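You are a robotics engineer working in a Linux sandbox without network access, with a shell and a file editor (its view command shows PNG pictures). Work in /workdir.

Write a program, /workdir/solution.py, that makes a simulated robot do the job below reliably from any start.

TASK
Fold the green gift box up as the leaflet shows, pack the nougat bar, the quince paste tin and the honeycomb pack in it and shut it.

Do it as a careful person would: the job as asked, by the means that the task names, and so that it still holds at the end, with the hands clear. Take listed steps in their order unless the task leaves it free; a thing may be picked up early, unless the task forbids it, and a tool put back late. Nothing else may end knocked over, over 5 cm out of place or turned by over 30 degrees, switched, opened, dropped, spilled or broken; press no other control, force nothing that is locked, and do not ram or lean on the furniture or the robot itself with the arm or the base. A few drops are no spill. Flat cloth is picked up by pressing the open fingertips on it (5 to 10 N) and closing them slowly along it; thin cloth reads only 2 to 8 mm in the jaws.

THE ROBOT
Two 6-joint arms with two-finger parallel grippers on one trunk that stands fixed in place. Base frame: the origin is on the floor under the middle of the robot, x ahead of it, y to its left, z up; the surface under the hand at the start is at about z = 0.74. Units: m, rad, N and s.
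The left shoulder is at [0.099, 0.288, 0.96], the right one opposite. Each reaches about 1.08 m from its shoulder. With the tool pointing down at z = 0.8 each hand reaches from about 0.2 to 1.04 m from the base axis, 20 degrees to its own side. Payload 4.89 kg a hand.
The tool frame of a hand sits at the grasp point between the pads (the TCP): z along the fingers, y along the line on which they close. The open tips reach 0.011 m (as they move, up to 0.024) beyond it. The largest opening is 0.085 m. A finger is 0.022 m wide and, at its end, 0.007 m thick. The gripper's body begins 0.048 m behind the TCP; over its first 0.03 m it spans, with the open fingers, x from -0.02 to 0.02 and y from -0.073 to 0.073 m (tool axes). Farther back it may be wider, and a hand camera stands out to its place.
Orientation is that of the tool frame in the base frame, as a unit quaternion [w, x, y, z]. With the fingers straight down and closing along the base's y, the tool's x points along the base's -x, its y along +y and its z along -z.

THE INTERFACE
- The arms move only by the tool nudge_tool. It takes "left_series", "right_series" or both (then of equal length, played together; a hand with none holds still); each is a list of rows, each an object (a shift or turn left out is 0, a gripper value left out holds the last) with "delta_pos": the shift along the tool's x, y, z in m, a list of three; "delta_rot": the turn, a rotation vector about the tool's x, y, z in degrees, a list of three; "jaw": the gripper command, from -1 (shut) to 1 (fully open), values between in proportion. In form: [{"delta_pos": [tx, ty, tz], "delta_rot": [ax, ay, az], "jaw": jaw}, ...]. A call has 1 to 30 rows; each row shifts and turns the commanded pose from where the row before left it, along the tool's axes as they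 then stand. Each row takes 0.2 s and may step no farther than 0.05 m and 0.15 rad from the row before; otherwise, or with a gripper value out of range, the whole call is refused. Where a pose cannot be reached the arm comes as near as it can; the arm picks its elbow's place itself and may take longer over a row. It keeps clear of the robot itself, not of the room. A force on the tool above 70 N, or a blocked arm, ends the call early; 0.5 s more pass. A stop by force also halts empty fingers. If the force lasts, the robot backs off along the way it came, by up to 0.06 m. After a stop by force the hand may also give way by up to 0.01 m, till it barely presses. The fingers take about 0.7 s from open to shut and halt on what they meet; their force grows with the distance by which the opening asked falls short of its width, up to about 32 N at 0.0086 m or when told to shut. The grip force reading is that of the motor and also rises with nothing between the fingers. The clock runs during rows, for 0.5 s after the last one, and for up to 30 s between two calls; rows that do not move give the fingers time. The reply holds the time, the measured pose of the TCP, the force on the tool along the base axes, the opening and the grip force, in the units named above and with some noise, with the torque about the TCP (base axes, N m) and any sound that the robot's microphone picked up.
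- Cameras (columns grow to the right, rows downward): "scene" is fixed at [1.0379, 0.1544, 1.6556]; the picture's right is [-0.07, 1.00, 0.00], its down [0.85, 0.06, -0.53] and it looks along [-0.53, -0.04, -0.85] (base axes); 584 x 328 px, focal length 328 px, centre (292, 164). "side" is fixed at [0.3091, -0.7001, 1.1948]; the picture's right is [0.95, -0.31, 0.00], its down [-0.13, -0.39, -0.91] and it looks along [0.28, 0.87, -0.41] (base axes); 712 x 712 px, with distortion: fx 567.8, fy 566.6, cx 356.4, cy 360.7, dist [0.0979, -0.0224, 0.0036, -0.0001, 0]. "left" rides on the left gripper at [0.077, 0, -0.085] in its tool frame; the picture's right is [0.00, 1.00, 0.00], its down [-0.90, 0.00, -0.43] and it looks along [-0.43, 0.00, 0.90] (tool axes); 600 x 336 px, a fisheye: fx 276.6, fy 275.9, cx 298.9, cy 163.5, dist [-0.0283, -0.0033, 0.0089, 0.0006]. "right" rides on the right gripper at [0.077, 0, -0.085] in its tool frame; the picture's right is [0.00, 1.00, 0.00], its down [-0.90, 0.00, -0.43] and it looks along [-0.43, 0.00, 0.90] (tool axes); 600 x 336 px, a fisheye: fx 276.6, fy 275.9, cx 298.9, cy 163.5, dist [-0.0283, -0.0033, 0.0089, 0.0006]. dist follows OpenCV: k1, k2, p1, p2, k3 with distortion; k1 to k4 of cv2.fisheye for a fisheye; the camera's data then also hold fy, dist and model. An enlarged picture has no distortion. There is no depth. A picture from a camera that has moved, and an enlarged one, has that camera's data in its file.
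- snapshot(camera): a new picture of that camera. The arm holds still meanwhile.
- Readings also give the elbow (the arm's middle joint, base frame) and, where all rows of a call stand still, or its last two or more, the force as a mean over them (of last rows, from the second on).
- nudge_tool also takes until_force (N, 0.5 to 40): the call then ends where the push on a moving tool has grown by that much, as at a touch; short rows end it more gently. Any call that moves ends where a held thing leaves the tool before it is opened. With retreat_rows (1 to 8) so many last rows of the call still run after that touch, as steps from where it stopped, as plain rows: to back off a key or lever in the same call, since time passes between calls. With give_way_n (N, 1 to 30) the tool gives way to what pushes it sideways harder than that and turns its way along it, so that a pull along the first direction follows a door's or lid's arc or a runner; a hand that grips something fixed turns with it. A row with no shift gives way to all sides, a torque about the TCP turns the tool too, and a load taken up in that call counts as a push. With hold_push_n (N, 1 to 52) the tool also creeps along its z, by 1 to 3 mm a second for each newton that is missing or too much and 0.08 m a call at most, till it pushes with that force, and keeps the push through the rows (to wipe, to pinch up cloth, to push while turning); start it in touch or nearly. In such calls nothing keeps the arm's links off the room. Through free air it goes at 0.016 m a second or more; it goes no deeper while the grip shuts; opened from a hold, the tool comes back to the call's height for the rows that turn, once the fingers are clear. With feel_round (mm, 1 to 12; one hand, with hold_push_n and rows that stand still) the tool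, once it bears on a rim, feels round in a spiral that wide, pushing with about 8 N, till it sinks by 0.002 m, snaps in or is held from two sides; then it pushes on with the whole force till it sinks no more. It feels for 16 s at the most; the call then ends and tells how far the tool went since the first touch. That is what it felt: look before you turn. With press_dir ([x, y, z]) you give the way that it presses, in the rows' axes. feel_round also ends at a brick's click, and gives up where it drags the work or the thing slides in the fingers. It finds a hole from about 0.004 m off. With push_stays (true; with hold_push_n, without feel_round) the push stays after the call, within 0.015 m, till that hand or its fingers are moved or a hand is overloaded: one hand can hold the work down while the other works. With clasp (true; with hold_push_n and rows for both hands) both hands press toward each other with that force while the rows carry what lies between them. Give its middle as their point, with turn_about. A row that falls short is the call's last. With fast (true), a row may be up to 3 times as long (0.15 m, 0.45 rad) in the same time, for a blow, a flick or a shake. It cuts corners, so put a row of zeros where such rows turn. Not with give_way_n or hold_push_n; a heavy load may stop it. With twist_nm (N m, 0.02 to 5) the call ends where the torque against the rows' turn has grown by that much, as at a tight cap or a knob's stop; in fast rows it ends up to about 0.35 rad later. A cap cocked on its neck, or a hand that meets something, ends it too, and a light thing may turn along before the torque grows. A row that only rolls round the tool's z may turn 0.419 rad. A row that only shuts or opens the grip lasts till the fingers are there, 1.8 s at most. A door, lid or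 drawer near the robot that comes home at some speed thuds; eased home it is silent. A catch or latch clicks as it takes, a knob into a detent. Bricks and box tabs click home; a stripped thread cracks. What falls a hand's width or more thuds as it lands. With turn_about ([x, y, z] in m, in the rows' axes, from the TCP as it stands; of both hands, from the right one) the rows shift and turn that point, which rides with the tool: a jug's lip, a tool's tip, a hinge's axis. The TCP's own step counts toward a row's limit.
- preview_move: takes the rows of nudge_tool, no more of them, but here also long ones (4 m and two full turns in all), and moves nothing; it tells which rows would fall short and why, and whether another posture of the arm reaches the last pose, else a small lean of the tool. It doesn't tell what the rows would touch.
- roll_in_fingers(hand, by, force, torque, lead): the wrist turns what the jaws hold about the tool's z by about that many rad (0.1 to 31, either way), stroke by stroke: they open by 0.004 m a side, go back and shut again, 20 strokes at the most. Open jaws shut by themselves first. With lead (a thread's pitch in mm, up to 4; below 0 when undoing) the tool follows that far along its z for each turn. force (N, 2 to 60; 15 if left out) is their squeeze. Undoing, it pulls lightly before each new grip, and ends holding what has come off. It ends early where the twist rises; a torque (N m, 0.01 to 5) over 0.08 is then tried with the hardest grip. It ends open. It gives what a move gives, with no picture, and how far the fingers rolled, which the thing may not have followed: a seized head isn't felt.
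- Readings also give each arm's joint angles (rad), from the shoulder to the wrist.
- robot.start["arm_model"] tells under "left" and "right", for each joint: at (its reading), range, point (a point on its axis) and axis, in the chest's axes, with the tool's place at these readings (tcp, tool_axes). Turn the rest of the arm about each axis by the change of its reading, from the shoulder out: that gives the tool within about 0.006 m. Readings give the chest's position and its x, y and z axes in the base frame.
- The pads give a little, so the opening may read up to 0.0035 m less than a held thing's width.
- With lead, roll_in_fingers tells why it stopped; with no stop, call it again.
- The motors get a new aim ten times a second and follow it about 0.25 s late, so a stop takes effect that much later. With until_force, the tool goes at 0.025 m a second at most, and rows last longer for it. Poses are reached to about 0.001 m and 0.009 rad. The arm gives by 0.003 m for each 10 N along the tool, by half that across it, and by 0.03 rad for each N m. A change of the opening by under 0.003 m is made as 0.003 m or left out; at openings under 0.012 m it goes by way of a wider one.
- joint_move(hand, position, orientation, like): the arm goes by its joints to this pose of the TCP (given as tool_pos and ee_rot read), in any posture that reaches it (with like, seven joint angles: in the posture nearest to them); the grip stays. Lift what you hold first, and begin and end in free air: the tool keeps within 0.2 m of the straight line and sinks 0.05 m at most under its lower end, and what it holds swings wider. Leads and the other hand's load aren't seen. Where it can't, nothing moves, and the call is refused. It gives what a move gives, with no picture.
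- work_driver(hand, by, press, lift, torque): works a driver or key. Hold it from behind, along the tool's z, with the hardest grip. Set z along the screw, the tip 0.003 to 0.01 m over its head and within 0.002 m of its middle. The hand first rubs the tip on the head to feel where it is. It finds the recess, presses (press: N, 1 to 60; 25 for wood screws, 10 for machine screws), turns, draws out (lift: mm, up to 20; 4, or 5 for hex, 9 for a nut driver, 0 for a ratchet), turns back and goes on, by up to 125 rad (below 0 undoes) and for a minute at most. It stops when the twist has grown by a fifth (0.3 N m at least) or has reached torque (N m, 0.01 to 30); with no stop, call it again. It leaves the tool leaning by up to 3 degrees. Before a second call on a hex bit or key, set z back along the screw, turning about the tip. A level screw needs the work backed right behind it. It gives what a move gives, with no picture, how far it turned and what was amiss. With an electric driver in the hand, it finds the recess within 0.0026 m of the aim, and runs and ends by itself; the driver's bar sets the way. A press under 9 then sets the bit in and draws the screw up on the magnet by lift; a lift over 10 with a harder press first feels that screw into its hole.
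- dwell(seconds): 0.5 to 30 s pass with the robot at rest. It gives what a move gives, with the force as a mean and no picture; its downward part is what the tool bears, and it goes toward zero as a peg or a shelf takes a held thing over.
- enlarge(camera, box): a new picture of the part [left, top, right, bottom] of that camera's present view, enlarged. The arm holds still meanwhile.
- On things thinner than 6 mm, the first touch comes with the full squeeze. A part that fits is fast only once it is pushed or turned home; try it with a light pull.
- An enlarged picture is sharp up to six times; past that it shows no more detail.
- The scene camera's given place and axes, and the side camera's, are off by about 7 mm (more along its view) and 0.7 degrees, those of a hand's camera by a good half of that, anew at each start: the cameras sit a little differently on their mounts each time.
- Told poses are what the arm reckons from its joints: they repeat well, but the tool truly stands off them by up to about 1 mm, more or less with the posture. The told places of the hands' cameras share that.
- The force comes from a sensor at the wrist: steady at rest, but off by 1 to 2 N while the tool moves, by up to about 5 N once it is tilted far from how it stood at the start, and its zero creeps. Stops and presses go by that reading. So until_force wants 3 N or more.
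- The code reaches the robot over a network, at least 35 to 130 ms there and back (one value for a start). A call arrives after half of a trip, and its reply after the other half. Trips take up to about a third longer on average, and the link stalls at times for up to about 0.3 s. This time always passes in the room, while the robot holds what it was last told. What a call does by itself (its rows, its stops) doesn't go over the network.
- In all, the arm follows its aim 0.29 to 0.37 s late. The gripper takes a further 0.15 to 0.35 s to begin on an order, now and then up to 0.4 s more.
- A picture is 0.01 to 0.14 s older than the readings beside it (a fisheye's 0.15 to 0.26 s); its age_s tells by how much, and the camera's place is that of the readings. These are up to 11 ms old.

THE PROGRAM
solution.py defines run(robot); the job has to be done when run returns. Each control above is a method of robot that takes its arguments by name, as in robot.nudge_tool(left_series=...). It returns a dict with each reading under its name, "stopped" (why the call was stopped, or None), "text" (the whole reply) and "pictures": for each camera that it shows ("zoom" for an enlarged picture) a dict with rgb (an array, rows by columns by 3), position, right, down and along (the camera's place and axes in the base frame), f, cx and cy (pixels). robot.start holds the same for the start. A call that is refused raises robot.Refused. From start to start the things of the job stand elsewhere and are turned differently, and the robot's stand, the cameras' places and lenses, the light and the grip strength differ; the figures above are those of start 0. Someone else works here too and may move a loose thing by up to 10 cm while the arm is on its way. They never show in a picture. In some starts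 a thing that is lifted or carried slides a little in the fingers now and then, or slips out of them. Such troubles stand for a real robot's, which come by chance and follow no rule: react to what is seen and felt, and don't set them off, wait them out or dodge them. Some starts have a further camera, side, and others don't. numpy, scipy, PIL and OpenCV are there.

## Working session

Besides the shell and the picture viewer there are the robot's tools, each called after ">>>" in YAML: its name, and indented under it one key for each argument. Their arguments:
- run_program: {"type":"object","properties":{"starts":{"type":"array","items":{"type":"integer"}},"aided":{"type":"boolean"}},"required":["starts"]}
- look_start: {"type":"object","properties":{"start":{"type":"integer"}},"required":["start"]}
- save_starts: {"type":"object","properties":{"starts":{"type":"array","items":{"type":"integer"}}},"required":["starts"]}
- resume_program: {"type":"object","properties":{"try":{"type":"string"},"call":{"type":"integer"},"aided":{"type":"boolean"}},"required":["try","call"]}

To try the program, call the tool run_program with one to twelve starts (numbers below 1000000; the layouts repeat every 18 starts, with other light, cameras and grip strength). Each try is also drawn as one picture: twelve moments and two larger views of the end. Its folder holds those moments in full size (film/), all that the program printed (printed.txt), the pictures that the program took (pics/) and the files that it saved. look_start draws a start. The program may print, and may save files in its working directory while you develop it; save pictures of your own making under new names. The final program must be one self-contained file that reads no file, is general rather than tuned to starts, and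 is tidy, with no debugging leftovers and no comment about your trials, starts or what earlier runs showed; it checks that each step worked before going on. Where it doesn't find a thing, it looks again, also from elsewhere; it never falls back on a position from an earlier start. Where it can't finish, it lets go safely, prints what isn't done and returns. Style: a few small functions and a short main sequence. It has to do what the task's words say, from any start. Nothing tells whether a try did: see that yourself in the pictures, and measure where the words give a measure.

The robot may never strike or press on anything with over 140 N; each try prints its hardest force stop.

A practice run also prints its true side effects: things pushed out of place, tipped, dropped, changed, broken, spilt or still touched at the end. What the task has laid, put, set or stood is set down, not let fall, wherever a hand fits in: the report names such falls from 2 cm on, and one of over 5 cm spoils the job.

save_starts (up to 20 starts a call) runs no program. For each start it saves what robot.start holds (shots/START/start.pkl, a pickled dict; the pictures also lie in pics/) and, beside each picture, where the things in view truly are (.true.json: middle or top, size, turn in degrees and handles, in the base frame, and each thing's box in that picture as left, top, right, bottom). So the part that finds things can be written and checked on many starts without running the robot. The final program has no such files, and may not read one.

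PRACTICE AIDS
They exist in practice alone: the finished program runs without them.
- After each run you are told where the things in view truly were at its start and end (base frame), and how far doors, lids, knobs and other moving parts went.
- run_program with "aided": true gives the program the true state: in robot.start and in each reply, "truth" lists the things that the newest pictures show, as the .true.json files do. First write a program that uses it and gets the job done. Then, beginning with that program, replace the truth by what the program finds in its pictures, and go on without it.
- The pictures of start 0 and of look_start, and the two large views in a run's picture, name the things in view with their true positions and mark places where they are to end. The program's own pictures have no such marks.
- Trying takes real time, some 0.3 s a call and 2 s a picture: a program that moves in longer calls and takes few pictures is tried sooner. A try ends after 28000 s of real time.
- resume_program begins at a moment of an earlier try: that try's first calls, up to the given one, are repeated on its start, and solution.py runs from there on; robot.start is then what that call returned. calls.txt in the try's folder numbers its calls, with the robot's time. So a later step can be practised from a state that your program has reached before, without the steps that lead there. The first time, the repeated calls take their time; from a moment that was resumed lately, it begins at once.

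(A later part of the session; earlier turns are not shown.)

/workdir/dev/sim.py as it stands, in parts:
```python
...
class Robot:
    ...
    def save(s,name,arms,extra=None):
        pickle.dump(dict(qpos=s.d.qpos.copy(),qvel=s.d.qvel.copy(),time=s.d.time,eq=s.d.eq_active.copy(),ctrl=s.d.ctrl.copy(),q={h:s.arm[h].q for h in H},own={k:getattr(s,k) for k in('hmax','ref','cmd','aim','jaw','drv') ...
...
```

```bash
cd /workdir; ls runs | tail -20; ls runs/020_start123; diff solution.py dev/final_020.py && echo same; wc -l solution.py
```

```text
018_start2
018_start3
018_start4
018_start5
018_start6
018_start7
018_start8
019_start2
020_start123
020_start124
020_start125
020_start146
020_start147
020_start149
020_start171
020_start191
020_start212
020_start234
020_start258
020_start283
calls.txt
film
film.png
pics
printed.txt
solution.py
same
1094 solution.py
```

View /workdir/runs/020_start123/film.png

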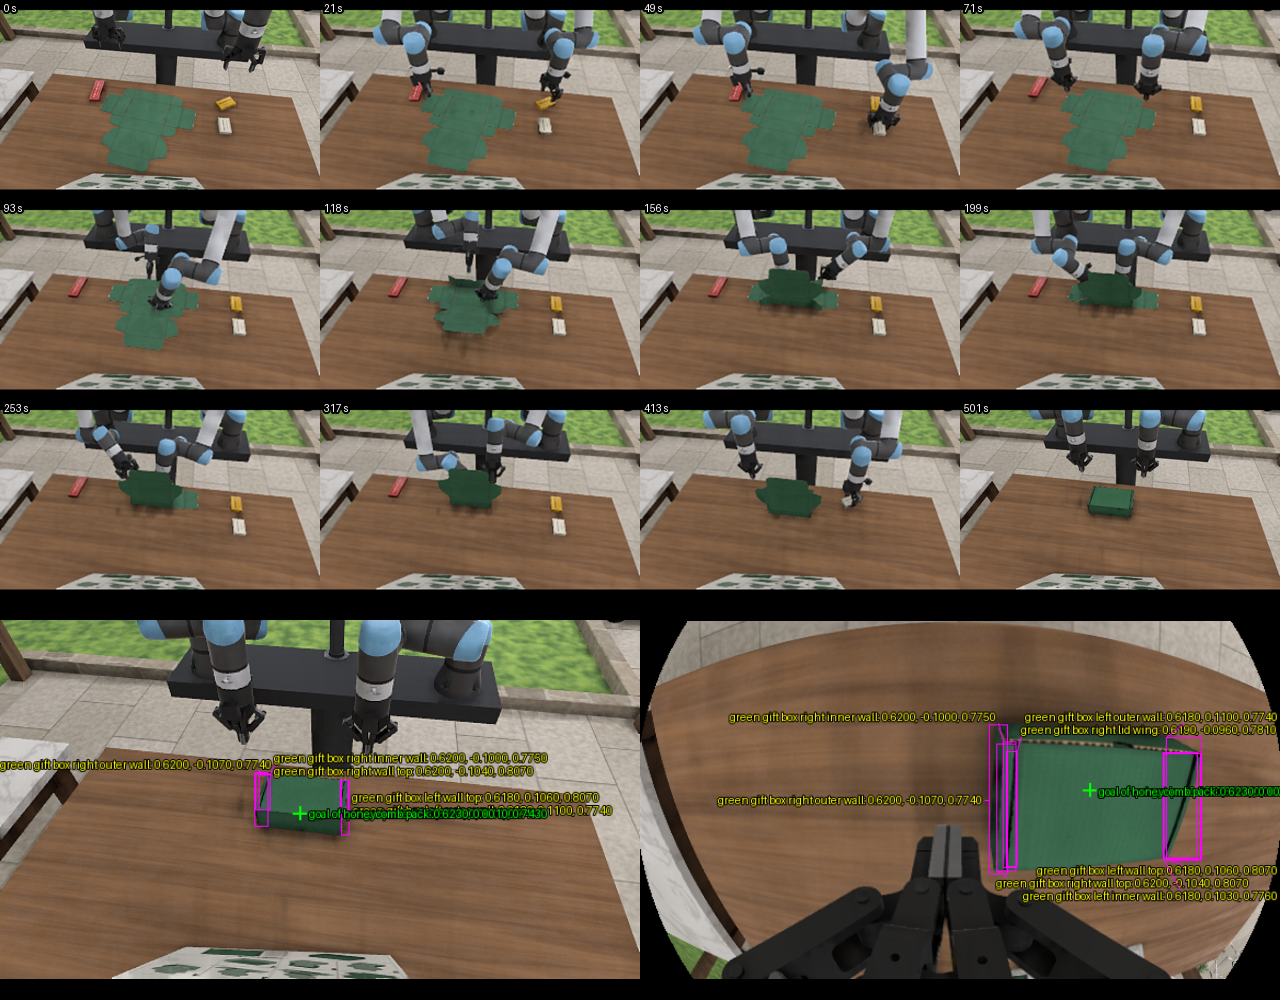

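```bash
cd /workdir; ls runs/020_start123/film runs/020_start123/pics | head -80; for s in 123 124 125 146 147 149 171 191 212 234 258 283; do echo == $s; cat runs/020_start$s/printed.txt | head -20; wc -l runs/020_start$s/calls.txt; done
```

```text
runs/020_start123/film:
00_0s.png
01_21s.png
02_49s.png
03_71s.png
04_93s.png
05_118s.png
06_156s.png
07_199s.png
08_253s.png
09_317s.png
10_413s.png
11_501s.png

runs/020_start123/pics:
000_left.json
000_left.png
000_right.json
000_right.png
000_scene.json
000_scene.png
000_side.json
000_side.png
003_left.json
003_left.png
004_right.json
004_right.png
006_scene.json
006_scene.png
009_left.json
009_left.png
010_right.json
010_right.png
015_left.json
015_left.png
016_right.json
016_right.png
020_left.json
020_left.png
033_left.json
033_left.png
046_right.json
046_right.png
058_left.json
058_left.png
059_right.json
059_right.png
068_left.json
068_left.png
069_right.json
069_right.png
077_left.json
077_left.png
078_right.json
078_right.png
099_right.json
099_right.png
111_right.json
111_right.png
117_left.json
117_left.png
131_left.json
131_left.png
137_right.json
137_right.png
150_right.json
150_right.png
157_right.json
157_right.png
182_left.json
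182_left.png
206_left.json
206_left.png
207_right.json
207_right.png
214_left.json
214_left.png
215_right.json
215_right.png
218_right.json
== 123
The box is folded, packed and shut.
269 runs/020_start123/calls.txt
== 124
The box is folded, packed and shut.
281 runs/020_start124/calls.txt
== 125
The box is folded, packed and shut.
327 runs/020_start125/calls.txt
== 146
The box is folded, packed and shut.
313 runs/020_start146/calls.txt
== 147
The box is folded, packed and shut.
282 runs/020_start147/calls.txt
== 149
The box is folded, packed and shut.
297 runs/020_start149/calls.txt
== 171
The box is folded, packed and shut.
279 runs/020_start171/calls.txt
== 191
The box is folded, packed and shut.
253 runs/020_start191/calls.txt
== 212
The box is folded, packed and shut.
259 runs/020_start212/calls.txt
== 234
The box is folded, packed and shut.
305 runs/020_start234/calls.txt
== 258
The box is folded, packed and shut.
269 runs/020_start258/calls.txt
== 283
The box is folded, packed and shut.
309 runs/020_start283/calls.txt
```

```bash
cd /workdir; python3 - <<'E'
from PIL import Image, ImageDraw
import glob
S=[123,124,125,146,147,149,171,191,212,234,258,283]
sheet=Image.new('RGB',(4*480,3*360))
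for i,s in enumerate(S):
    f=sorted(glob.glob(f'runs/020_start{s}/film/*.png'))[-1]
    im=Image.open(f).convert('RGB'); print(s,f,im.size)
    w,h=im.size
    c=im.crop((int(w*.3),int(h*.2),int(w*.7),int(h*.2+w*.3))).resize((480,360),Image.LANCZOS)
    ImageDraw.Draw(c).text((4,4),str(s),fill='yellow')
    sheet.paste(c,((i%4)*480,(i//4)*360))
sheet.save('dev/end020.png')
E
ls runs/020_start123/pics | tail -12
```

```text
123 runs/020_start123/film/11_501s.png (640, 400)
124 runs/020_start124/film/11_515s.png (640, 400)
125 runs/020_start125/film/11_582s.png (640, 400)
146 runs/020_start146/film/11_554s.png (640, 400)
147 runs/020_start147/film/11_524s.png (640, 400)
149 runs/020_start149/film/11_561s.png (640, 400)
171 runs/020_start171/film/11_524s.png (640, 400)
191 runs/020_start191/film/11_507s.png (640, 400)
212 runs/020_start212/film/11_503s.png (640, 400)
234 runs/020_start234/film/11_555s.png (640, 400)
258 runs/020_start258/film/11_500s.png (640, 400)
283 runs/020_start283/film/11_554s.png (640, 400)
276_left.json
276_left.png
277_right.json
277_right.png
309_left.json
309_left.png
310_right.json
310_right.png
313_left.json
313_left.png
314_right.json
314_right.png
```

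View /workdir/dev/end020.png

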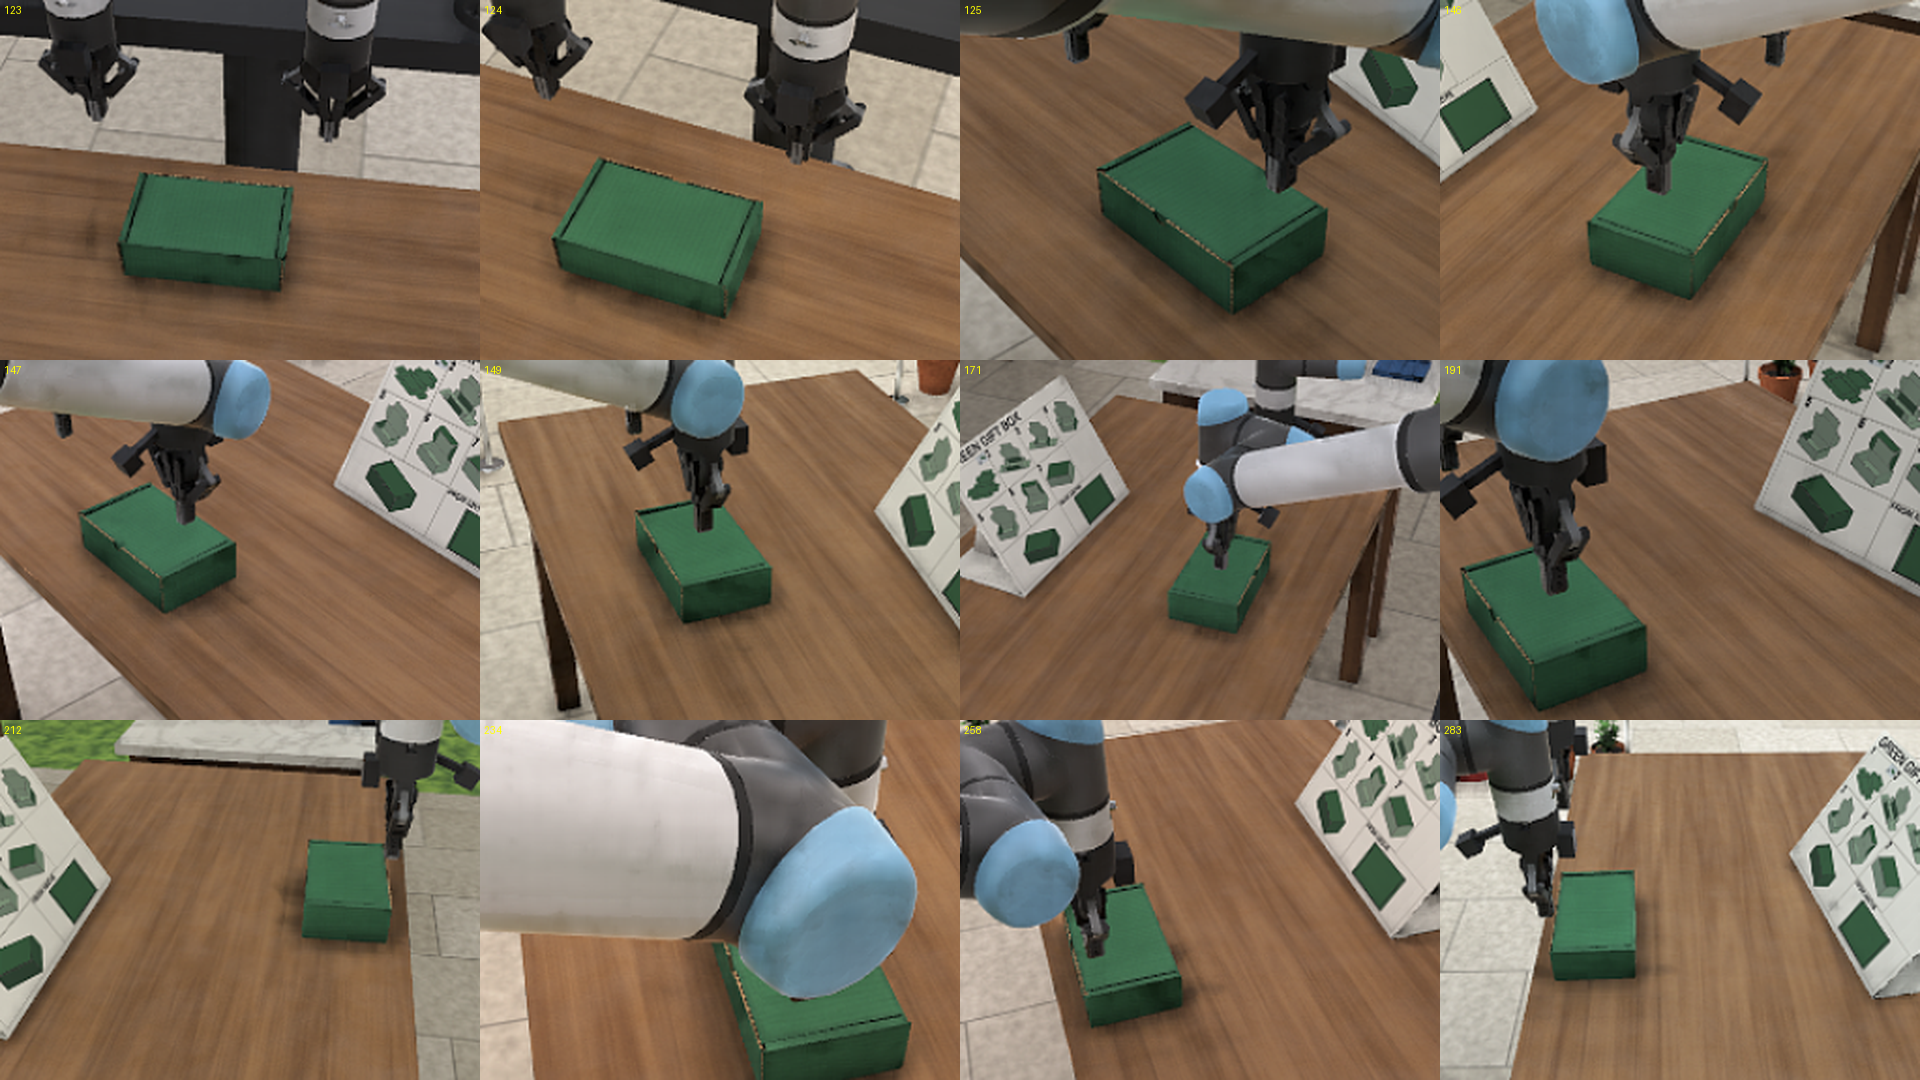

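```bash
cd /workdir; sed -n 1,400p solution.py
```

```text
"""Folds the green gift box, packs the nougat bar, the quince paste tin and the honeycomb pack in it and shuts it.

Lengths are in mm and angles in degrees. In the box's frame the origin is the middle of its base, x runs from the
front wall to the lid and y to the left. The sizes of the box and of the goods are known; their places are seen.
"""
import re
from collections import defaultdict, namedtuple
from functools import partial
from itertools import product

import cv2
import numpy as np
from scipy.optimize import least_squares
from scipy.spatial.transform import Rotation

LEFT, RIGHT = 1, -1                       # a hand, and the sign of y on its side
NAME = {LEFT: "left", RIGHT: "right"}
DOWN = np.diag([-1.0, 1.0, -1.0])         # fingers down, closing along y
TIP = 23.3                                # shut fingertips beyond the TCP
FULL = 85.0                               # largest opening
GIVE_ALONG, GIVE_ACROSS = 0.37, 0.18      # the arm's give in mm per newton
SLIPPED = "left the tool"                 # in the reason for a stop

Pose = namedtuple("Pose", "tip axes gap")


class Trouble(Exception):
    """A step has not worked and cannot be put right."""


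def sin(degrees):
    return np.sin(np.radians(degrees))


def cos(degrees):
    return np.cos(np.radians(degrees))


def turn(x=0.0, y=0.0, z=0.0):
    """The matrix of a rotation vector given in degrees."""
    return Rotation.from_rotvec([x, y, z], degrees=True).as_matrix()


def wrap(degrees, period=360.0):
    return (degrees + period / 2) % period - period / 2


def first(results):
    """The first of the results that is not None."""
    return next(filter(None, results), None)


class Frame:
    """A place and heading on the table, with z up from its top."""

    def __init__(self, x, y, z, yaw=0.0):
        self.origin = np.array([x, y, z], float)
        self.yaw = yaw
        self.axes = turn(z=yaw)

    def world(self, points):
        return self.origin + np.asarray(points, float) @ self.axes.T

    def local(self, points):
        return (np.asarray(points, float) - self.origin) @ self.axes

    def distance(self, other):
        return np.linalg.norm(self.origin - other.origin)

    def moved(self, x=0.0, y=0.0, yaw=0.0):
        return Frame(*self.world([x, y, 0]), self.yaw + yaw)

    def pose(self, x, y, z, lean=(0, 0), spin=0, gap=0, finger=0):
        """Fingertips at x, y, z; the hand spun about the upright, then leant toward +x and +y."""
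        axes = self.axes @ turn(-lean[1], lean[0]) @ turn(z=spin) @ DOWN
        return fingertip_at(self.world([x, y, z]), axes, gap, finger)


def fingertip_at(point, axes, gap, finger):
    """The pose with the point between the fingertips, or at the one on the +1 or -1 side of the tool's y."""
    reach = np.sqrt(57.5 ** 2 - (gap / 2 - 5.65) ** 2) - 34
    return Pose(point - axes @ [0, finger * (gap / 2 + 2.5), reach - TIP], axes, gap)


def shifted(pose, by):
    return pose._replace(tip=pose.tip + by)


def raised(pose, height):
    return shifted(pose, np.array([0, 0, height]))


def backed(pose, distance):
    return shifted(pose, -distance * pose.axes[:, 2])


def swung(pose, point, axis, degrees):
    """The pose turned about a line."""
    matrix = turn(*degrees * np.asarray(axis))
    return Pose(point + matrix @ (pose.tip - point), matrix @ pose.axes, pose.gap)


def opened(pose, gap):
    return pose._replace(gap=gap)


class Arms:
    """Moves both hands through lists of poses and keeps the newest readings."""

    def __init__(self, robot):
        self.robot = robot
        self.reply = robot.start
        self.heard = ""
        self.left_over = {}
        self.mounts = defaultdict(lambda: np.zeros(6))     # what each camera's place and axes are off by
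        self.edge = None                                   # the x of the table's near edge
        self.aim = {hand: self.pose(hand)._replace(gap=FULL) for hand in NAME}

    def read(self, hand, what):
        return np.array(self.reply[f"{NAME[hand]}_{what}"], float)

    def pose(self, hand):
        axes = Rotation.from_quat(np.roll(self.read(hand, "ee_rot"), -1)).as_matrix()
        tip = 1000 * self.read(hand, "tool_pos") + TIP * axes[:, 2]
        return Pose(tip, axes, 1000 * float(self.read(hand, "width")))

    def force(self, hand):
        return self.read(hand, "mean force" if f"{NAME[hand]}_mean force" in self.reply else "force")

    def call(self, control, **arguments):
        self.reply = getattr(self.robot, control)(**arguments)
        self.heard += self.reply["text"]
        return self.reply

    def wait(self, seconds=0.5):
        self.call("dwell", seconds=seconds)

    def move(self, paths, step=45.0, **options):
        """Plays {hand: poses}, pose by pose together, at `step` mm a row; gives what stopped it, if anything."""
        tracks = {hand: [self.aim[hand]] for hand in paths}
        for index in range(max(map(len, paths.values()))):
            goals = {hand: path[min(index, len(path) - 1)] for hand, path in paths.items()}
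            count = max(rows_needed(tracks[hand][-1], goals[hand], step) for hand in paths)
            for hand, goal in goals.items():
                start = tracks[hand][-1]
                tracks[hand] += [between(start, goal, k / count) for k in range(1, count + 1)]
        series = {NAME[hand] + "_series": list(map(row, track[:30], track[1:31])) for hand, track in tracks.items()}
        stopped = self.call("nudge_tool", **series, **options)["stopped"]
        done = int(re.search(r"row (\d+)", stopped)[1]) if stopped and "row " in stopped else 30
        for hand, track in tracks.items():
            self.settle(hand, track[:done + 1][-1], stopped)
        self.left_over = {hand: track[done + (not stopped):] or track[-1:] for hand, track in tracks.items()}
        if stopped:
            for hand in set(NAME) - set(paths):
                self.left_over[hand] = [self.aim[hand]]
                self.settle(hand, self.aim[hand], stopped)
        if stopped or len(track) <= 31:
            return stopped
        return self.move(self.left_over, 48, **options)

    def settle(self, hand, aim, stopped):
        """Rows are relative, so the aim of a free or stopped hand is tied to its reading again."""
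        now = self.pose(hand)
        if stopped or np.linalg.norm(self.force(hand)) < 6:
            off = stopped or np.linalg.norm(turn_between(aim, now)) > 2
            aim = Pose(now.tip, now.axes if off else aim.axes, aim.gap)
        self.aim[hand] = aim

    def go(self, paths, step=45.0):
        """As move, but goes on slowly after one jolt, or when card has slid out from between the fingers."""
        stopped, patience = self.move(paths, step), 5
        while stopped:
            patience -= 1 if SLIPPED in stopped else 3
            if patience < 0:
                raise Trouble(f"a move was stopped: {stopped}")
            stopped = self.move(self.left_over, min(step, 10))


def let_go(arms, hand, gap):
    """Opens the jaws and gives them time; returns the hand's pose."""
    loose = opened(arms.aim[hand], gap)
    arms.go({hand: [loose] * 3})
    return loose


def centre(pose):
    return pose.tip - TIP * pose.axes[:, 2]


def turn_between(a, b):
    return Rotation.from_matrix(a.axes.T @ b.axes).as_rotvec(degrees=True)


def between(a, b, share):
    return Pose(a.tip + share * (b.tip - a.tip), a.axes @ turn(*share * turn_between(a, b)),
                a.gap + share * (b.gap - a.gap))


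def rows_needed(a, b, step):
    return int(np.ceil(max(1, np.linalg.norm(b.tip - a.tip) / step, np.linalg.norm(turn_between(a, b)) / 8.4)))


def row(a, b):
    return {"delta_pos": (a.axes.T @ (centre(b) - centre(a)) / 1000).tolist(),
            "delta_rot": turn_between(a, b).tolist(),
            "jaw": float(np.clip(2 * b.gap / FULL - 1, -1, 1))}


def pressing(pose, newtons):
    """The aim at which fingertips that touch at `pose` press straight down with that force."""
    along = pose.axes[:, 2]
    load = np.array([0, 0, -newtons])
    return shifted(pose, GIVE_ACROSS * load + (GIVE_ALONG - GIVE_ACROSS) * along * (along @ load))


# ---- Seeing ----

TABLE = 740.0
ROOM = Frame(0, 0, TABLE)
SCENE = 0                                 # the fixed camera; a hand's camera goes by its hand
MOUNT_ERROR = np.array([4, 4, 4, 0.4, 0.4, 0.4])   # what a hand camera's place and axes may be off by

# The left half of the flat blank's outline, from the front wall round to the tuck flap.
OUTLINE = np.array([(-130.7, 0), (-130.7, 100), (-129, 109), (-126, 141), (-113, 166.5), (-66, 166.5), (-63.6, 180),
                    (-60.6, 242.5), (60.6, 242.5), (63.6, 180), (66, 166.5), (113, 166.5), (126, 141), (131, 103),
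                    (143, 120), (160, 137), (200, 152.5), (235, 152.5), (256, 92), (297.5, 92), (313, 85.5),
                    (319.5, 70), (319.5, 0)])

Shape = namedtuple("Shape", "outline yaws edges")
Good = namedtuple("Good", "name colour length width")
GOODS = (Good("nougat bar", "red", 150, 52), Good("quince paste tin", "yellow", 95, 55),
         Good("honeycomb pack", "white", 85, 55))


class View:
    """A picture with the place and lens of its camera; its colours are taken relative to the table's wood."""

    def __init__(self, picture, mount):
        self.lens, self.mount = picture, mount
        rgb = np.asarray(picture["rgb"], np.float32) + 4
        red, green, blue = np.moveaxis(rgb, -1, 0)
        brown = (1.15 * green < red) & (red < 1.6 * green) & (1.12 * blue < green) & (green < 1.7 * blue) & (red > 40)
        self.tones = np.float32(rgb / (np.median(rgb[brown], axis=0) if brown.sum() > 3000 else [125, 95, 71]))

    def camera(self):
        """The camera's place and axes, put right by the three shifts and three turns that its mount is off by."""
        axes = np.column_stack([self.lens[key] for key in ("right", "down", "along")])
        return 1000 * np.array(self.lens["position"]) + axes @ self.mount[:3], axes @ turn(*self.mount[3:])

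    def sample(self, points):
        """The tones seen at a 2-d array of points; black outside the picture."""
        origin, axes = self.camera()
        x, y, z = np.moveaxis((points - origin) @ axes, -1, 0)
        radius = np.hypot(x, y) + 1e-9
        angle, dist = np.arctan2(radius, z), self.lens.get("dist")
        if self.lens.get("model") == "fisheye":
            bent = angle * np.polyval([*dist[::-1], 1], angle ** 2)
        else:
            flat = np.tan(np.minimum(angle, 1.05))
            bent = flat if dist is None else flat * np.polyval([dist[1], dist[0], 1], flat ** 2)
        scale = np.where(angle < 1.05, bent / radius, 1e3)
        columns = self.lens["cx"] + self.lens["f"] * x * scale
        rows = self.lens["cy"] + self.lens.get("fy", self.lens["f"]) * y * scale
        return cv2.remap(self.tones, np.float32(columns), np.float32(rows), cv2.INTER_LINEAR)

    def shows(self, points):
        """For each colour, at which of the points it is seen."""
        red, green, blue = np.moveaxis(np.log(self.sample(points) + 0.01), -1, 0)
        warm, deep, lit = red - green, green - blue, green > -1.2
        return {"green": lit & (warm < -0.45) & (deep > -0.25),
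                "wood": lit & (abs(warm) < 0.13) & (abs(deep) < 0.14) & (green < 0.38),
                "red": lit & (warm > 0.17) & (deep < 0.05),
                "yellow": lit & (warm > -0.3) & (deep + green / 2 > 0.34) & (deep > 0.05),
                "white": (green > 0.4) & (warm > -0.42) & (deep < -0.12),
                "floor": (green > -0.5) & (-0.42 < warm) & (warm < -0.13) & (deep < -0.08)}


def look(arms, *cameras):
    """New views; the hands rest first, since a picture is older than the readings beside it."""
    arms.wait()
    names = [NAME.get(camera, "scene") for camera in cameras]
    return [View(arms.robot.snapshot(camera=name)["pictures"][name], arms.mounts[camera])
            for camera, name in zip(cameras, names)]


def grid(xs, ys, z):
    """Points of a level plane; rows run along x."""
    return np.stack(np.meshgrid(xs, ys, [TABLE + z], indexing="ij"), axis=-1)[:, :, 0].astype(float)


def search_box(views, shape):
    """The box's rough place: where its outline best covers green and is ringed by wood."""
    step, half = 4, 95
    xs, ys = np.arange(-100, 1400, step), np.arange(-900, 900, step)
    shown = [view.shows(grid(xs, ys, 3)) for view in views]
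    green, wood = (sum(np.float32(each[colour]) for each in shown) for colour in ("green", "wood"))
    evidence = (green - wood) / np.maximum(green + wood, 1)
    best = (0, None)
    for yaw in shape.yaws:
        corners = np.int32(np.round(shape.outline @ turn(z=yaw)[:2, :2].T / step) + half)
        area = cv2.fillPoly(np.zeros((2 * half + 1, 2 * half + 1), np.float32), [corners[:, ::-1]], 1)
        template = 2 * area - cv2.dilate(area, np.ones((15, 15)))
        _, score, _, (column, row) = cv2.minMaxLoc(cv2.matchTemplate(evidence, template, cv2.TM_CCORR))
        if score / abs(template).sum() > max(best[0], 0.45):
            best = (score / abs(template).sum(), Frame(xs[row + half], ys[column + half], TABLE, yaw))
    return best[1]


def edges(*lines, z=3.0):
    """Points along lines that have the card on their right, with the outward normals; both halves of the box."""
    found = []
    for line in lines:
        for start, end in zip(np.array(line[:-1], float), np.array(line[1:], float)):
            length = np.linalg.norm(end - start)
            along = (end - start) / length
            found += [[*(start + d * along), z, -along[1], along[0], 0] for d in np.arange(4, length - 3, 3)]
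    return np.vstack([found, np.array(found) * [1, -1, 1, 1, -1, 1]]).reshape(-1, 2, 3)


FLAP_EDGES = edges(OUTLINE[6:8], [(-18, 242.5), (18, 242.5)], OUTLINE[8:10])
FLAT = Shape(np.vstack([OUTLINE, OUTLINE[::-1] * [1, -1]]), range(-180, 180, 3),
             np.vstack([FLAP_EDGES, edges([(-130.7, 20), OUTLINE[1]], [*OUTLINE[3:5], (-72, 166.5)],
                                          [(72, 166.5), *OUTLINE[11:13]], OUTLINE[15:18], OUTLINE[21:])]))
BUILT = Shape(np.array([(-68, -110), (-68, 110), (68, 110), (68, -110)]), range(-45, 46, 3),
              edges([(-67.2, 10), (-67.2, 100)], [(-60, 108.8), (60, 108.8)], z=1.0))


def match_edges(view, box, model, reach):
    """The model's points at which the view shows green ending against wood, and the rays to those ends."""
    step, side = 0.5, 7
    offsets = np.arange(-reach - side * step, reach + side * step, step)
    points, normals = box.world(model[:, 0]), model[:, 1] @ box.axes.T
    tones = view.sample(points[:, None] + offsets[:, None] * normals[:, None])
    strips = np.lib.stride_tricks.sliding_window_view(tones, 2 * side + 1, axis=1)
    red, green = strips[:, :, 0], strips[:, :, 1]
    hue = (green - red) / (green + red + 0.1)
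    fall = hue[..., :side].mean(axis=-1) - hue[..., -side:].mean(axis=-1)
    index = np.arange(len(model)), fall.argmax(axis=1)
    signal, hue = (green - red)[index], hue[index]
    inside, outside = signal[:, :2].mean(axis=1), signal[:, -2:].mean(axis=1)
    good = (hue[:, :2].min(axis=1) > 0.22) & (hue[:, -2:].max(axis=1) < 0.07) & (green[index].min(axis=1) > 0.3)
    share = np.clip((signal - outside[:, None]) / np.maximum(inside - outside, 0.01)[:, None], 0, 1)
    ends = points + (offsets[index[1]] + step * (share.sum(axis=1) - 0.5))[:, None] * normals
    origin, axes = view.camera()
    return model[good], (ends[good] - origin) @ axes


def edge_misses(view, box, model, rays):
    """How far outside the model's edges the rays meet their level."""
    origin, axes = view.camera()
    rays = rays @ axes.T
    hits = origin + rays * ((TABLE + model[:, 0, 2] - origin[2]) / rays[:, 2])[:, None]
    return np.sum((box.local(hits) - model[:, 0]) * model[:, 1], axis=1)


def fit_box(views, box, model, mounts=()):
    """Moves the box, and any cameras' mounts that are given, till the edges agree; None where they don't."""
    def misses(values):
        for mount, error in zip(mounts, values[3:].reshape(-1, 6)):
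            mount[:] = error
        found = [edge_misses(view, box.moved(*values[:3]), *match) for view, match in zip(views, matches)]
        return np.concatenate([*found, *(mount / MOUNT_ERROR for mount in mounts), values[:3] / 100])

    for reach, loss in ((16, "soft_l1"), (8, "soft_l1"), (4, "cauchy"), (3, "cauchy")):
        matches = [match_edges(view, box, model, reach) for view in views]
        values = least_squares(misses, np.concatenate([np.zeros(3), *mounts]), loss=loss).x
        close = abs(misses(values)) < 1.2
        box = box.moved(*values[:3])
    normals = np.vstack([points[:, 1] for points, _ in matches])
    support = np.sum(normals[close[:len(normals)]] ** 2, axis=0)[:2]
    uncovered = sum(view.shows(box.world([model[:, 0] - 8 * model[:, 1]]))["wood"].sum() for view in views)
    return box if support.min() >= 6 and uncovered < 0.2 * support.sum() else None


def good_in(view, good, edge, near, level):
    """A good lying on that level: a patch of its colour, shape and size amid the table or the box."""
    step = 1.5
    low, high = ((250, -800), (1100, 800)) if near is None else (near.origin[:2] - 220, near.origin[:2] + 220)
    xs, ys = np.arange(max(low[0], edge + 3), high[0], step), np.arange(low[1], high[1], step)
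    shown = view.shows(grid(xs, ys, level + 14))
    amid = shown["wood"] | shown["green"] | (level > 0)
    mask = cv2.morphologyEx(np.uint8(shown[good.colour]), cv2.MORPH_CLOSE, np.ones((3, 3), np.uint8))
    for contour in cv2.findContours(mask, cv2.RETR_EXTERNAL, cv2.CHAIN_APPROX_NONE)[0]:
        (column, row), sides, angle = cv2.minAreaRect(contour)
        length, width = step * max(sides), step * min(sides)
        if not (-8 < length - good.length < 24 and -7 < width - good.width < 22):
            continue
        patch = cv2.drawContours(np.zeros_like(mask), [contour], 0, 1, -1)
        ring = cv2.dilate(patch, np.ones((17, 17), np.uint8)) > cv2.dilate(patch, np.ones((7, 7), np.uint8))
        if cv2.contourArea(contour) > 0.78 * sides[0] * sides[1] and amid[ring].mean() > 0.6:
            bias = near.yaw if near else 0
            yaw = bias + wrap(90 * (sides[0] > sides[1]) - angle - bias, 180)
            return Frame(xs[0] + step * row, ys[0] + step * column, TABLE + level, yaw)
    return None


def find_good(views, good, edge, near=None, level=0.0):
    """The good's place in the first of the views that shows it."""
    return first(good_in(view, good, edge, near, level) for view in views)
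```

```bash
cd /workdir; sed -n 400,780p solution.py
```

```text
def find_table_edge(views):
    """The x at which the floor gives way to the table's wood, as seen from over the table."""
    xs, found = np.arange(230, 720), []
    for view in views:
        x, y, _ = view.camera()[0]
        shown = view.shows(grid(xs, y + np.arange(-250, 250, 5), 0))
        for floor, wood in zip(shown["floor"].T, shown["wood"].T):
            rise = np.convolve(wood * 1.0 - floor, np.repeat([1, -1], 25), "same")
            if rise.max() > 40 and xs[rise.argmax()] < x + 10:
                found.append(xs[rise.argmax()])
    return float(np.median(found)) if len(found) >= 20 else None


def patch(xs, ys, z=0.0):
    """Points that fill a level rectangle."""
    return [(x, y, z) for x in np.linspace(*xs, 9) for y in np.linspace(*ys, 9)]


def is_bare(view, points):
    """Whether table or floor, and none of the box, is seen at these points."""
    shown = view.shows(np.array([points], float))
    return (shown["wood"] | shown["floor"]).mean() > 0.5 and shown["green"].mean() < 0.04


def search(arms, finder, what, views=()):
    """What the finder makes of the views at hand, or else of new ones from one place after another."""
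    found = views and finder(views)
    for x, y in ((440, 230), (600, 420), (680, 200), (480, 480), (720, 480)):
        if not found:
            arms.go({hand: [above(arms, hand, 150), ROOM.pose(x, hand * y, 280)] for hand in NAME})
            found = finder(look(arms, LEFT, RIGHT, SCENE))
    if not found:
        raise Trouble(f"{what} was not found")
    return found


def above(arms, hand, height):
    """The hand's pose, raised to that height over the table unless it is there already."""
    return raised(arms.aim[hand], max(0, TABLE + height - arms.aim[hand].tip[2]))


def locate(arms, box, shape, lookout, hands=(LEFT, RIGHT)):
    """The box's place as the hands see it from their lookouts; it is sought afresh if it has been moved."""
    for _ in range(3):
        arms.go({hand: [above(arms, hand, 100), lookout(box, hand)] for hand in hands})
        found = fit_box(look(arms, *hands), box, shape.edges)
        if found:
            return found
        box = search(arms, partial(search_box, shape=shape), "the box")
    raise Trouble("the edges of the box could not be made out")


def survey(arms):
    """Finds the table's edge and the flat blank, and on the blank's edges how the hands' cameras are mounted."""
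    views = [View(arms.robot.start["pictures"][NAME[hand]], arms.mounts[hand]) for hand in NAME]
    arms.go({hand: [ROOM.pose(440, hand * 230, 280)] for hand in NAME})
    views += look(arms, LEFT, RIGHT)
    overview = views + look(arms, SCENE)
    for _ in range(3):
        box = search(arms, partial(search_box, shape=FLAT), "the box", overview)
        for height, spin in ((200, -90), (120, 50)):
            middle = Frame(*box.world([40, 0, 0]))
            arms.go({hand: [middle.pose(0, hand * 170, height, spin=hand * spin)] for hand in NAME})
            views += look(arms, LEFT, RIGHT)
        box = fit_box(views, box, FLAT.edges, [arms.mounts[hand] for hand in NAME])
        if box:
            arms.edge = search(arms, find_table_edge, "the table's edge", views)
            return box, views[::-1] + overview[-1:]
        views, overview = [], []
    raise Trouble("the edges of the flat box could not be made out")


# ---- Folding ----

CARD, WALL = 3.0, 65.0
HALF_X, HALF_Y = 66.5, 108.3              # from the middle of the base to its creases
ROLL_Y, FLAP_Y = 175.0, 243.0             # the side flap's top fold and its edge, lying flat
DOUBLE_Y = 104.9                          # the middle of a finished side wall
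PAD = 10.8                                # half the width of a finger


def hold(arms, hand, box, x, y, lean=(0, 0), spin=0, via=(), force=22, others=None):
    """Pins the card to the table with one hand."""
    touch = box.pose(x, y, CARD + 6 * sin(np.hypot(*lean)), lean, spin)
    arms.go({hand: [*via, raised(touch, 10)], **(others or {})})
    arms.go({hand: [touch, pressing(touch, force)]}, step=10)


def over_flap(box, side):
    """The lookout over that side's flat flap."""
    return box.pose(-5, side * 215, 120)


def inspect(arms, box, side):
    """The free hand looks at its flap of the pinned box, which may have slid; gives the box's place and the view."""
    shifts = sorted(product(range(-50, 51, 25), repeat=2), key=np.linalg.norm)
    for lookout in (over_flap(box, side), box.pose(-30, side * 260, 160)):
        if np.linalg.norm(arms.aim[side].tip - lookout.tip) > 10:
            arms.go({side: [above(arms, side, 100), lookout]})
        views = look(arms, side)
        found = first(fit_box(views, box.moved(*shift), FLAP_EDGES) for shift in shifts)
        if found:
            return found, views[0]
    raise Trouble(f"the edges of the {NAME[side]} flap could not be made out")


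def swing(hinge, angle, radius, behind, sense):
    """Distance and height of a point `behind` a flap that points along `sense` when flat."""
    return (hinge + sense * (radius * cos(angle) + behind * sin(angle)),
            CARD / 2 + radius * sin(angle) - behind * cos(angle))


def behind_flap(box, hinge, length, angle, lean, y, out=0.0):
    """The right hand's fingers, leaning toward the robot, behind the edge of a flap that points that way."""
    edge = np.array(swing(hinge, angle, length + out, CARD / 2, -1))
    slope = max(angle, 90 - lean)
    clearance = np.interp(angle, [40, 70], [10, 7])
    x, z = edge - 14 * np.array([-cos(slope), sin(slope)]) - clearance * np.array([cos(lean), sin(lean)])
    return box.pose(x, y, z, (-lean, 0), 90)


def start_back_crease(arms, box):
    """With the back wall pinned, lifts all that lies before it by the overhanging front edge."""
    def pusher(angle, out=0):
        return behind_flap(box, HALF_X, 2 * HALF_X + WALL, angle, 34, -55, out)

    hold(arms, LEFT, box, 92, 30, (12, 15), via=[box.pose(92, 30, 110, (12, 15))],
         others={RIGHT: [raised(pusher(0, 18), 110), pusher(-2, 18)]})
    arms.go({RIGHT: [pusher(-2), pusher(0), pusher(4)] + [pusher(a) for a in (12, 23, 34, 45, 56, 68)]}, step=25)
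    arms.go({RIGHT: [pusher(a) for a in (56, 44, 32, 22)]})
    touch = box.pose(28, 50, CARD + 2, (10, 18))
    arms.go({LEFT: [raised(arms.aim[LEFT], 20), raised(touch, 35)]})
    arms.go({LEFT: [raised(touch, 18), raised(touch, 5)], RIGHT: [pusher(6, 2), pusher(-2, 6)]}, step=25)
    arms.go({LEFT: [touch, pressing(touch, 27)], RIGHT: [pusher(-2, 12), pusher(-2, 18)]}, step=10)


def raise_front_wall(arms, box):
    """Folds the front wall far past upright, so that it springs back to stand; gives the box's place."""
    def pusher(angle, out=0):
        return behind_flap(box, -HALF_X, WALL, angle, np.interp(angle, [80, 170], [34, 12]), -45, out)

    for _ in range(3):
        arms.go({RIGHT: [raised(pusher(-5, 18), 100), pusher(-5, 18), pusher(-5)]}, step=30)
        arms.go({RIGHT: [pusher(a) for a in np.linspace(0, 120, 11)]}, step=16)
        arms.go({RIGHT: [pusher(a) for a in np.linspace(124, 164, 11)]})
        arms.wait(4)
        arms.go({RIGHT: [pusher(a) for a in np.linspace(150, 75, 5)] + [pusher(65, 35)]}, step=25)
        box, view = inspect(arms, box, RIGHT)
        if is_bare(view, box.world(patch((-112, -92), (-85, -50)))):
            return box
    raise Trouble("the front wall does not stand")


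def make_room(arms, box):
    """The hand that pins the box draws it from the table's edge, if the arms would be cramped by the trunk there."""
    shift = np.array([520 - box.origin[0], 0, 0])
    if shift[0] < 10:
        return box
    arms.go({LEFT: [shifted(arms.aim[LEFT], shift)]}, step=10)
    return inspect(arms, Frame(*box.origin + shift, box.yaw), RIGHT)[0]


def lever(box, angle, y=-73):
    """The right hand's fingers behind the far end of the lid, which stands at that angle with the back wall."""
    x, z = swing(HALF_X, angle, 212, np.interp(angle, [0, 90, 130], [36, 16, 12]), 1)
    return box.pose(x, y, max(z, 12), (0, -np.interp(angle, [30, 90, 130], [52, 42, 25])))


def raise_back_wall(arms, box):
    """Levers the back wall up by the lid and presses it far past upright, so that it springs back to stand."""
    def on_wall(angle, radius, behind=9):
        x, z = swing(HALF_X, angle, radius, behind, 1)
        return box.pose(x, -45, z, (15, -12))

    hold(arms, LEFT, box, -15, 160, (0, 42), force=26,
         via=[raised(arms.aim[LEFT], 25), box.pose(15, 110, 35, (8, 30)), box.pose(0, 160, 30, (5, 38))],
         others={RIGHT: [box.pose(100, -235, 115, (0, -22))]})
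    for _ in range(3):
        arms.go({RIGHT: [box.pose(200, -240, 100, (0, -45)), lever(box, 12, -150), lever(box, 12)]})
        arms.go({RIGHT: [lever(box, a) for a in range(20, 131, 10)] + [on_wall(132, 130), on_wall(132, 54)]}, step=40)
        arms.go({RIGHT: [on_wall(a, 54, 6) for a in (140, 148, 156, 162)]}, step=5)
        arms.wait(4)
        arms.go({RIGHT: [on_wall(150, 54), on_wall(135, 60), on_wall(130, 120),
                         *(lever(box, a) for a in range(120, 69, -10)),
                         lever(box, 65, -150), box.pose(130, -230, 150, (0, -35))]}, step=35)
        if is_bare(*look(arms, RIGHT), box.world(patch((150, 210), (-60, 0)))):
            return
    raise Trouble("the back wall does not stand")


def fold_ear(arms, box, side, end):
    """The hand of that side goes round the tip of the ear at that end and sweeps it in, nearly against its wall."""
    def at(x, y, z, lean_x, lean_y):
        return box.pose(end * x, side * y, z, (end * lean_x, side * lean_y))

    def behind(angle, clear=0):
        x, y = HALF_X - 45 * sin(angle) + 14 * cos(angle) + clear, 105 + 45 * cos(angle) + 14 * sin(angle)
        return at(x, y, 12, np.interp(angle, [0, 60, 150], [2, -6, -10]), np.interp(angle, [0, 90], [40, lean]))

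    start, wide, lean = (-15, 120, 47) if end > 0 else (-45, 138, 35)
    arms.go({side: [at(80, 240, 90, 0, 35), at(wide, 203, 14, 0, 38), behind(start, 26)]})
    arms.go({side: [behind(a) for a in (*range(start, 151, 15), 156)]}, step=14)
    arms.wait(3)
    arms.go({side: [behind(135), behind(110), behind(85), at(20, 150, 14, -5, 40), at(20, 200, 70, 0, 35)]}, step=25)


def fold_ears(arms, box, side):
    """Folds both ears of that side in while the other hand pins the box; gives the box's place."""
    ends = (-1, 1)
    for _ in range(4):
        take_over(arms, -side, box)
        before = inspect(arms, box, side)[0]
        for end in ends:
            fold_ear(arms, before, side, end)
        box, view = inspect(arms, before, side)
        ends = [end for end in (-1, 1) if box.distance(before) > 8
                or not is_bare(view, box.world(patch((end * 80, end * 114), (side * 124, side * 160))))]
        if not ends:
            return box
    raise Trouble(f"the {NAME[side]} ears do not stay folded")


def take_over(arms, hand, box):
    """This hand pins the base while the other one leaves it."""
    lean = (-8, hand * 8)
    arms.go({hand: [above(arms, hand, 110), box.pose(-15, hand * 190, 120, lean)], -hand: [above(arms, -hand, 110)]})
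    hold(arms, hand, box, -5, hand * 25, lean, via=[box.pose(-15, hand * 25, 110, lean)],
         others={-hand: [box.pose(-15, -hand * 210, 120, (-8, -hand * 15)), over_flap(box, -hand)]})


def right_back_wall(arms, box):
    """Folding the ears makes the back wall lean out; a push on the lid stands it up again."""
    arms.go({RIGHT: [box.pose(110, -235, 150, (0, -38)), lever(box, 64, -170), lever(box, 64)]})
    arms.go({RIGHT: [lever(box, a) for a in (76, 88, 100, 100, 88, 76)]}, step=25)
    arms.go({RIGHT: [lever(box, 72, -170), box.pose(60, -250, 150, (0, -30))]})


def lift_side_flap(arms, box, side):
    """Bites on the edge of the flat side flap and bends its end up; gives the box's place as it was felt."""
    def lifter(angle, bite):
        y, z = swing(ROLL_Y, angle, FLAP_Y - ROLL_Y - bite, CARD / 2, 1)
        return box.pose(-5, side * (y + PAD), max(z, 0.7), spin=-90 * side)

    arms.go({side: [raised(lifter(0, -12), 70), raised(lifter(0, -12), 12), raised(lifter(0, -10), 3), lifter(0, -8)]})
    free = arms.force(side)
    for bite in np.arange(0, 15, 2.0):
        arms.go({side: [lifter(0, bite)]}, step=5)
        push = side * (arms.force(side) - free) @ box.axes[:, 1]
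        if push > 4.5:
            break
    else:
        raise Trouble(f"the edge of the {NAME[side]} flap was not felt")
    box = box.moved(y=box.local(arms.pose(side).tip)[1] - side * (FLAP_Y + PAD))
    arms.go({side: [lifter(a, 4.5) for a in (0, 0, 3, 8, 15, 25, 35, 45, 56, 68)] + [lifter(64, -25)]}, step=12)
    return box.moved(y=-side)


def at_side(box, side, y, z, lean=0, gap=0, x=-33, back=19):
    """A hand over that side wall, leaning outward and toward the robot; y and z are those of its inner fingertip."""
    axes = box.axes @ turn(-side * lean) @ turn(y=-back) @ DOWN
    return fingertip_at(box.world([x, side * y, z]), axes, gap, -side if gap else 0)


def roll_side_wall(arms, box, side):
    """Stands the outer wall up and rolls the inner wall down over the ears; ends pinching the three."""
    def at(*place, **options):
        return at_side(box, side, *place, **options)

    ramp = ((275, 45, 50), (264, 9, 50), (240, 9, 50), (226, 29, 50), (208, 52, 47), (185, 75, 45), (150, 95, 45),
            (110, 104, 42), (75, 102, 35), (62, 90, 25), (59, 77, 20))
    arms.go({side: [at(*place, x=-5, back=0) for place in ramp]}, step=20)
    arms.go({side: [at(66, 96, 28), at(120, 112, 40), at(175, 105, 46), at(222, 82, 46), at(212, 74, 46, 62)]}, step=30)
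    upright = ((180, 81, 46), (155, 94, 45), (130, 102, 43), (102, 105, 41), (72, 103, 40))
    arms.go({side: [at(*place, 62) for place in upright]}, step=14)
    pinch = at(DOUBLE_Y, 36)
    roll = [at(61, 92, 31, 58), at(57, 77, 20, 54), at(65, 55, 8, 43.5), at(80, 40, 0, 28)]
    arms.go({side: [*roll, opened(pinch, 20), opened(pinch, 13)]}, step=4.5)
    arms.go({side: [pinch] * 4})
    if not 6 < arms.pose(side).gap < 18:
        raise Trouble(f"the {NAME[side]} wall is not rolled over its ears")


def lock_side_wall(arms, box, side):
    """The other hand keeps the inner wall's foot in place while this one presses its tabs home from above."""
    def foot(y, z):
        return box.pose(-1, side * y, z, (-1, -side * 43))

    def seat(y):
        arms.go({-side: [foot(y - 5, 10), foot(y, 10), foot(y, 7.1), pressing(foot(y, 7.1), 22)]}, step=5)

    arms.heard = ""
    arms.go({-side: [raised(arms.aim[-side], 20), foot(40, 18), foot(85, 10.5)]})
    seat(99.5)
    loose = opened(at_side(box, side, DOUBLE_Y, 36), 19)
    arms.go({side: [loose, raised(loose, 48)]})
    box = box.moved(y=box.local(arms.pose(-side).tip)[1] - side * 95.5)
    top = at_side(box, side, 101.5, 74)
    arms.go({side: [raised(top, 12)]})
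    for force in (38, 46, 54, 60):
        arms.go({side: [top, pressing(top, force), pressing(top, force)]}, step=4)
        if "click" in arms.heard:
            break
        arms.go({side: [pressing(top, 14)]})
        seat(100 + (force - 38) / 6)
    else:
        raise Trouble(f"the tabs of the {NAME[side]} wall did not click home")
    arms.go({-side: [foot(92, 14), foot(40, 60)]}, step=30)
    arms.go({side: [raised(top, 16), at_side(box, side, 160, 130, 15)]}, step=30)


def fold_box(arms, box):
    """Front and back wall, ears and side walls, in the leaflet's order; gives the box's place."""
    start_back_crease(arms, box)
    box = make_room(arms, raise_front_wall(arms, box))
    raise_back_wall(arms, box)
    for side in (LEFT, RIGHT):
        box = fold_ears(arms, box, side)
    right_back_wall(arms, box)
    for side in (RIGHT, LEFT):
        if side == LEFT:
            take_over(arms, RIGHT, box)
        box = lift_side_flap(arms, inspect(arms, box, side)[0], side)
        roll_side_wall(arms, box, side)
        lock_side_wall(arms, box, side)
    return box


# ---- Sliding and packing ----

THICK = 18.0                              # of each of the goods
SQUEEZE = 3.0                             # how much narrower than a good the jaws are told to close


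def over(spot, height, gap):
    """The hand astride the short side of a good that lies at that spot."""
    return spot.pose(0, 0, height, gap=gap)


def rim(good, spot):
    """The corners of a good that lies at that spot, and the middles of its long sides."""
    return spot.world([(x * good.length / 2, y * good.width / 2, 0) for x in (-1, 0, 1) for y in (-1, 1)])


def holds(arms, hand, good):
    return 1.2 < arms.pose(hand).gap - (good.width - SQUEEZE) < 7


def seek(arms, good, views):
    return search(arms, partial(find_good, good=good, edge=arms.edge), f"the {good.name}", views)


def sight(arms, good, spot):
    """Brings the nearer hand over the good, following it if it has been moved; gives the hand and the good's place."""
    gap = good.width + 20
    for _ in range(5):
        hand, level = LEFT if spot.origin[1] > 0 else RIGHT, spot.origin[2] - TABLE
        arms.go({hand: [above(arms, hand, 100), over(spot, 100, gap), over(spot, 70, gap)]})
        seen = find_good(look(arms, hand), good, arms.edge, spot, level)
        if seen and seen.distance(spot) < 25:
            return hand, seen
        if not seen:
            arms.go({hand: [over(spot, 220, gap)]})
            seen = seek(arms, good, look(arms, hand))
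        spot = seen
    raise Trouble(f"the {good.name} could not be made out")


def grip(arms, hand, good, spot):
    """Comes down on the sighted good and grips it; tells whether it is held."""
    gap = good.width + (8 if spot.origin[2] > TABLE else 20)
    arms.go({hand: [over(spot, 70, gap)] * 2})
    if arms.move({hand: [over(spot, 3, gap)]}, until_force=5):
        return False
    arms.go({hand: [over(spot, 3, good.width - SQUEEZE)] * 2})
    if holds(arms, hand, good):
        return True
    let_go(arms, hand, gap)
    return False
```

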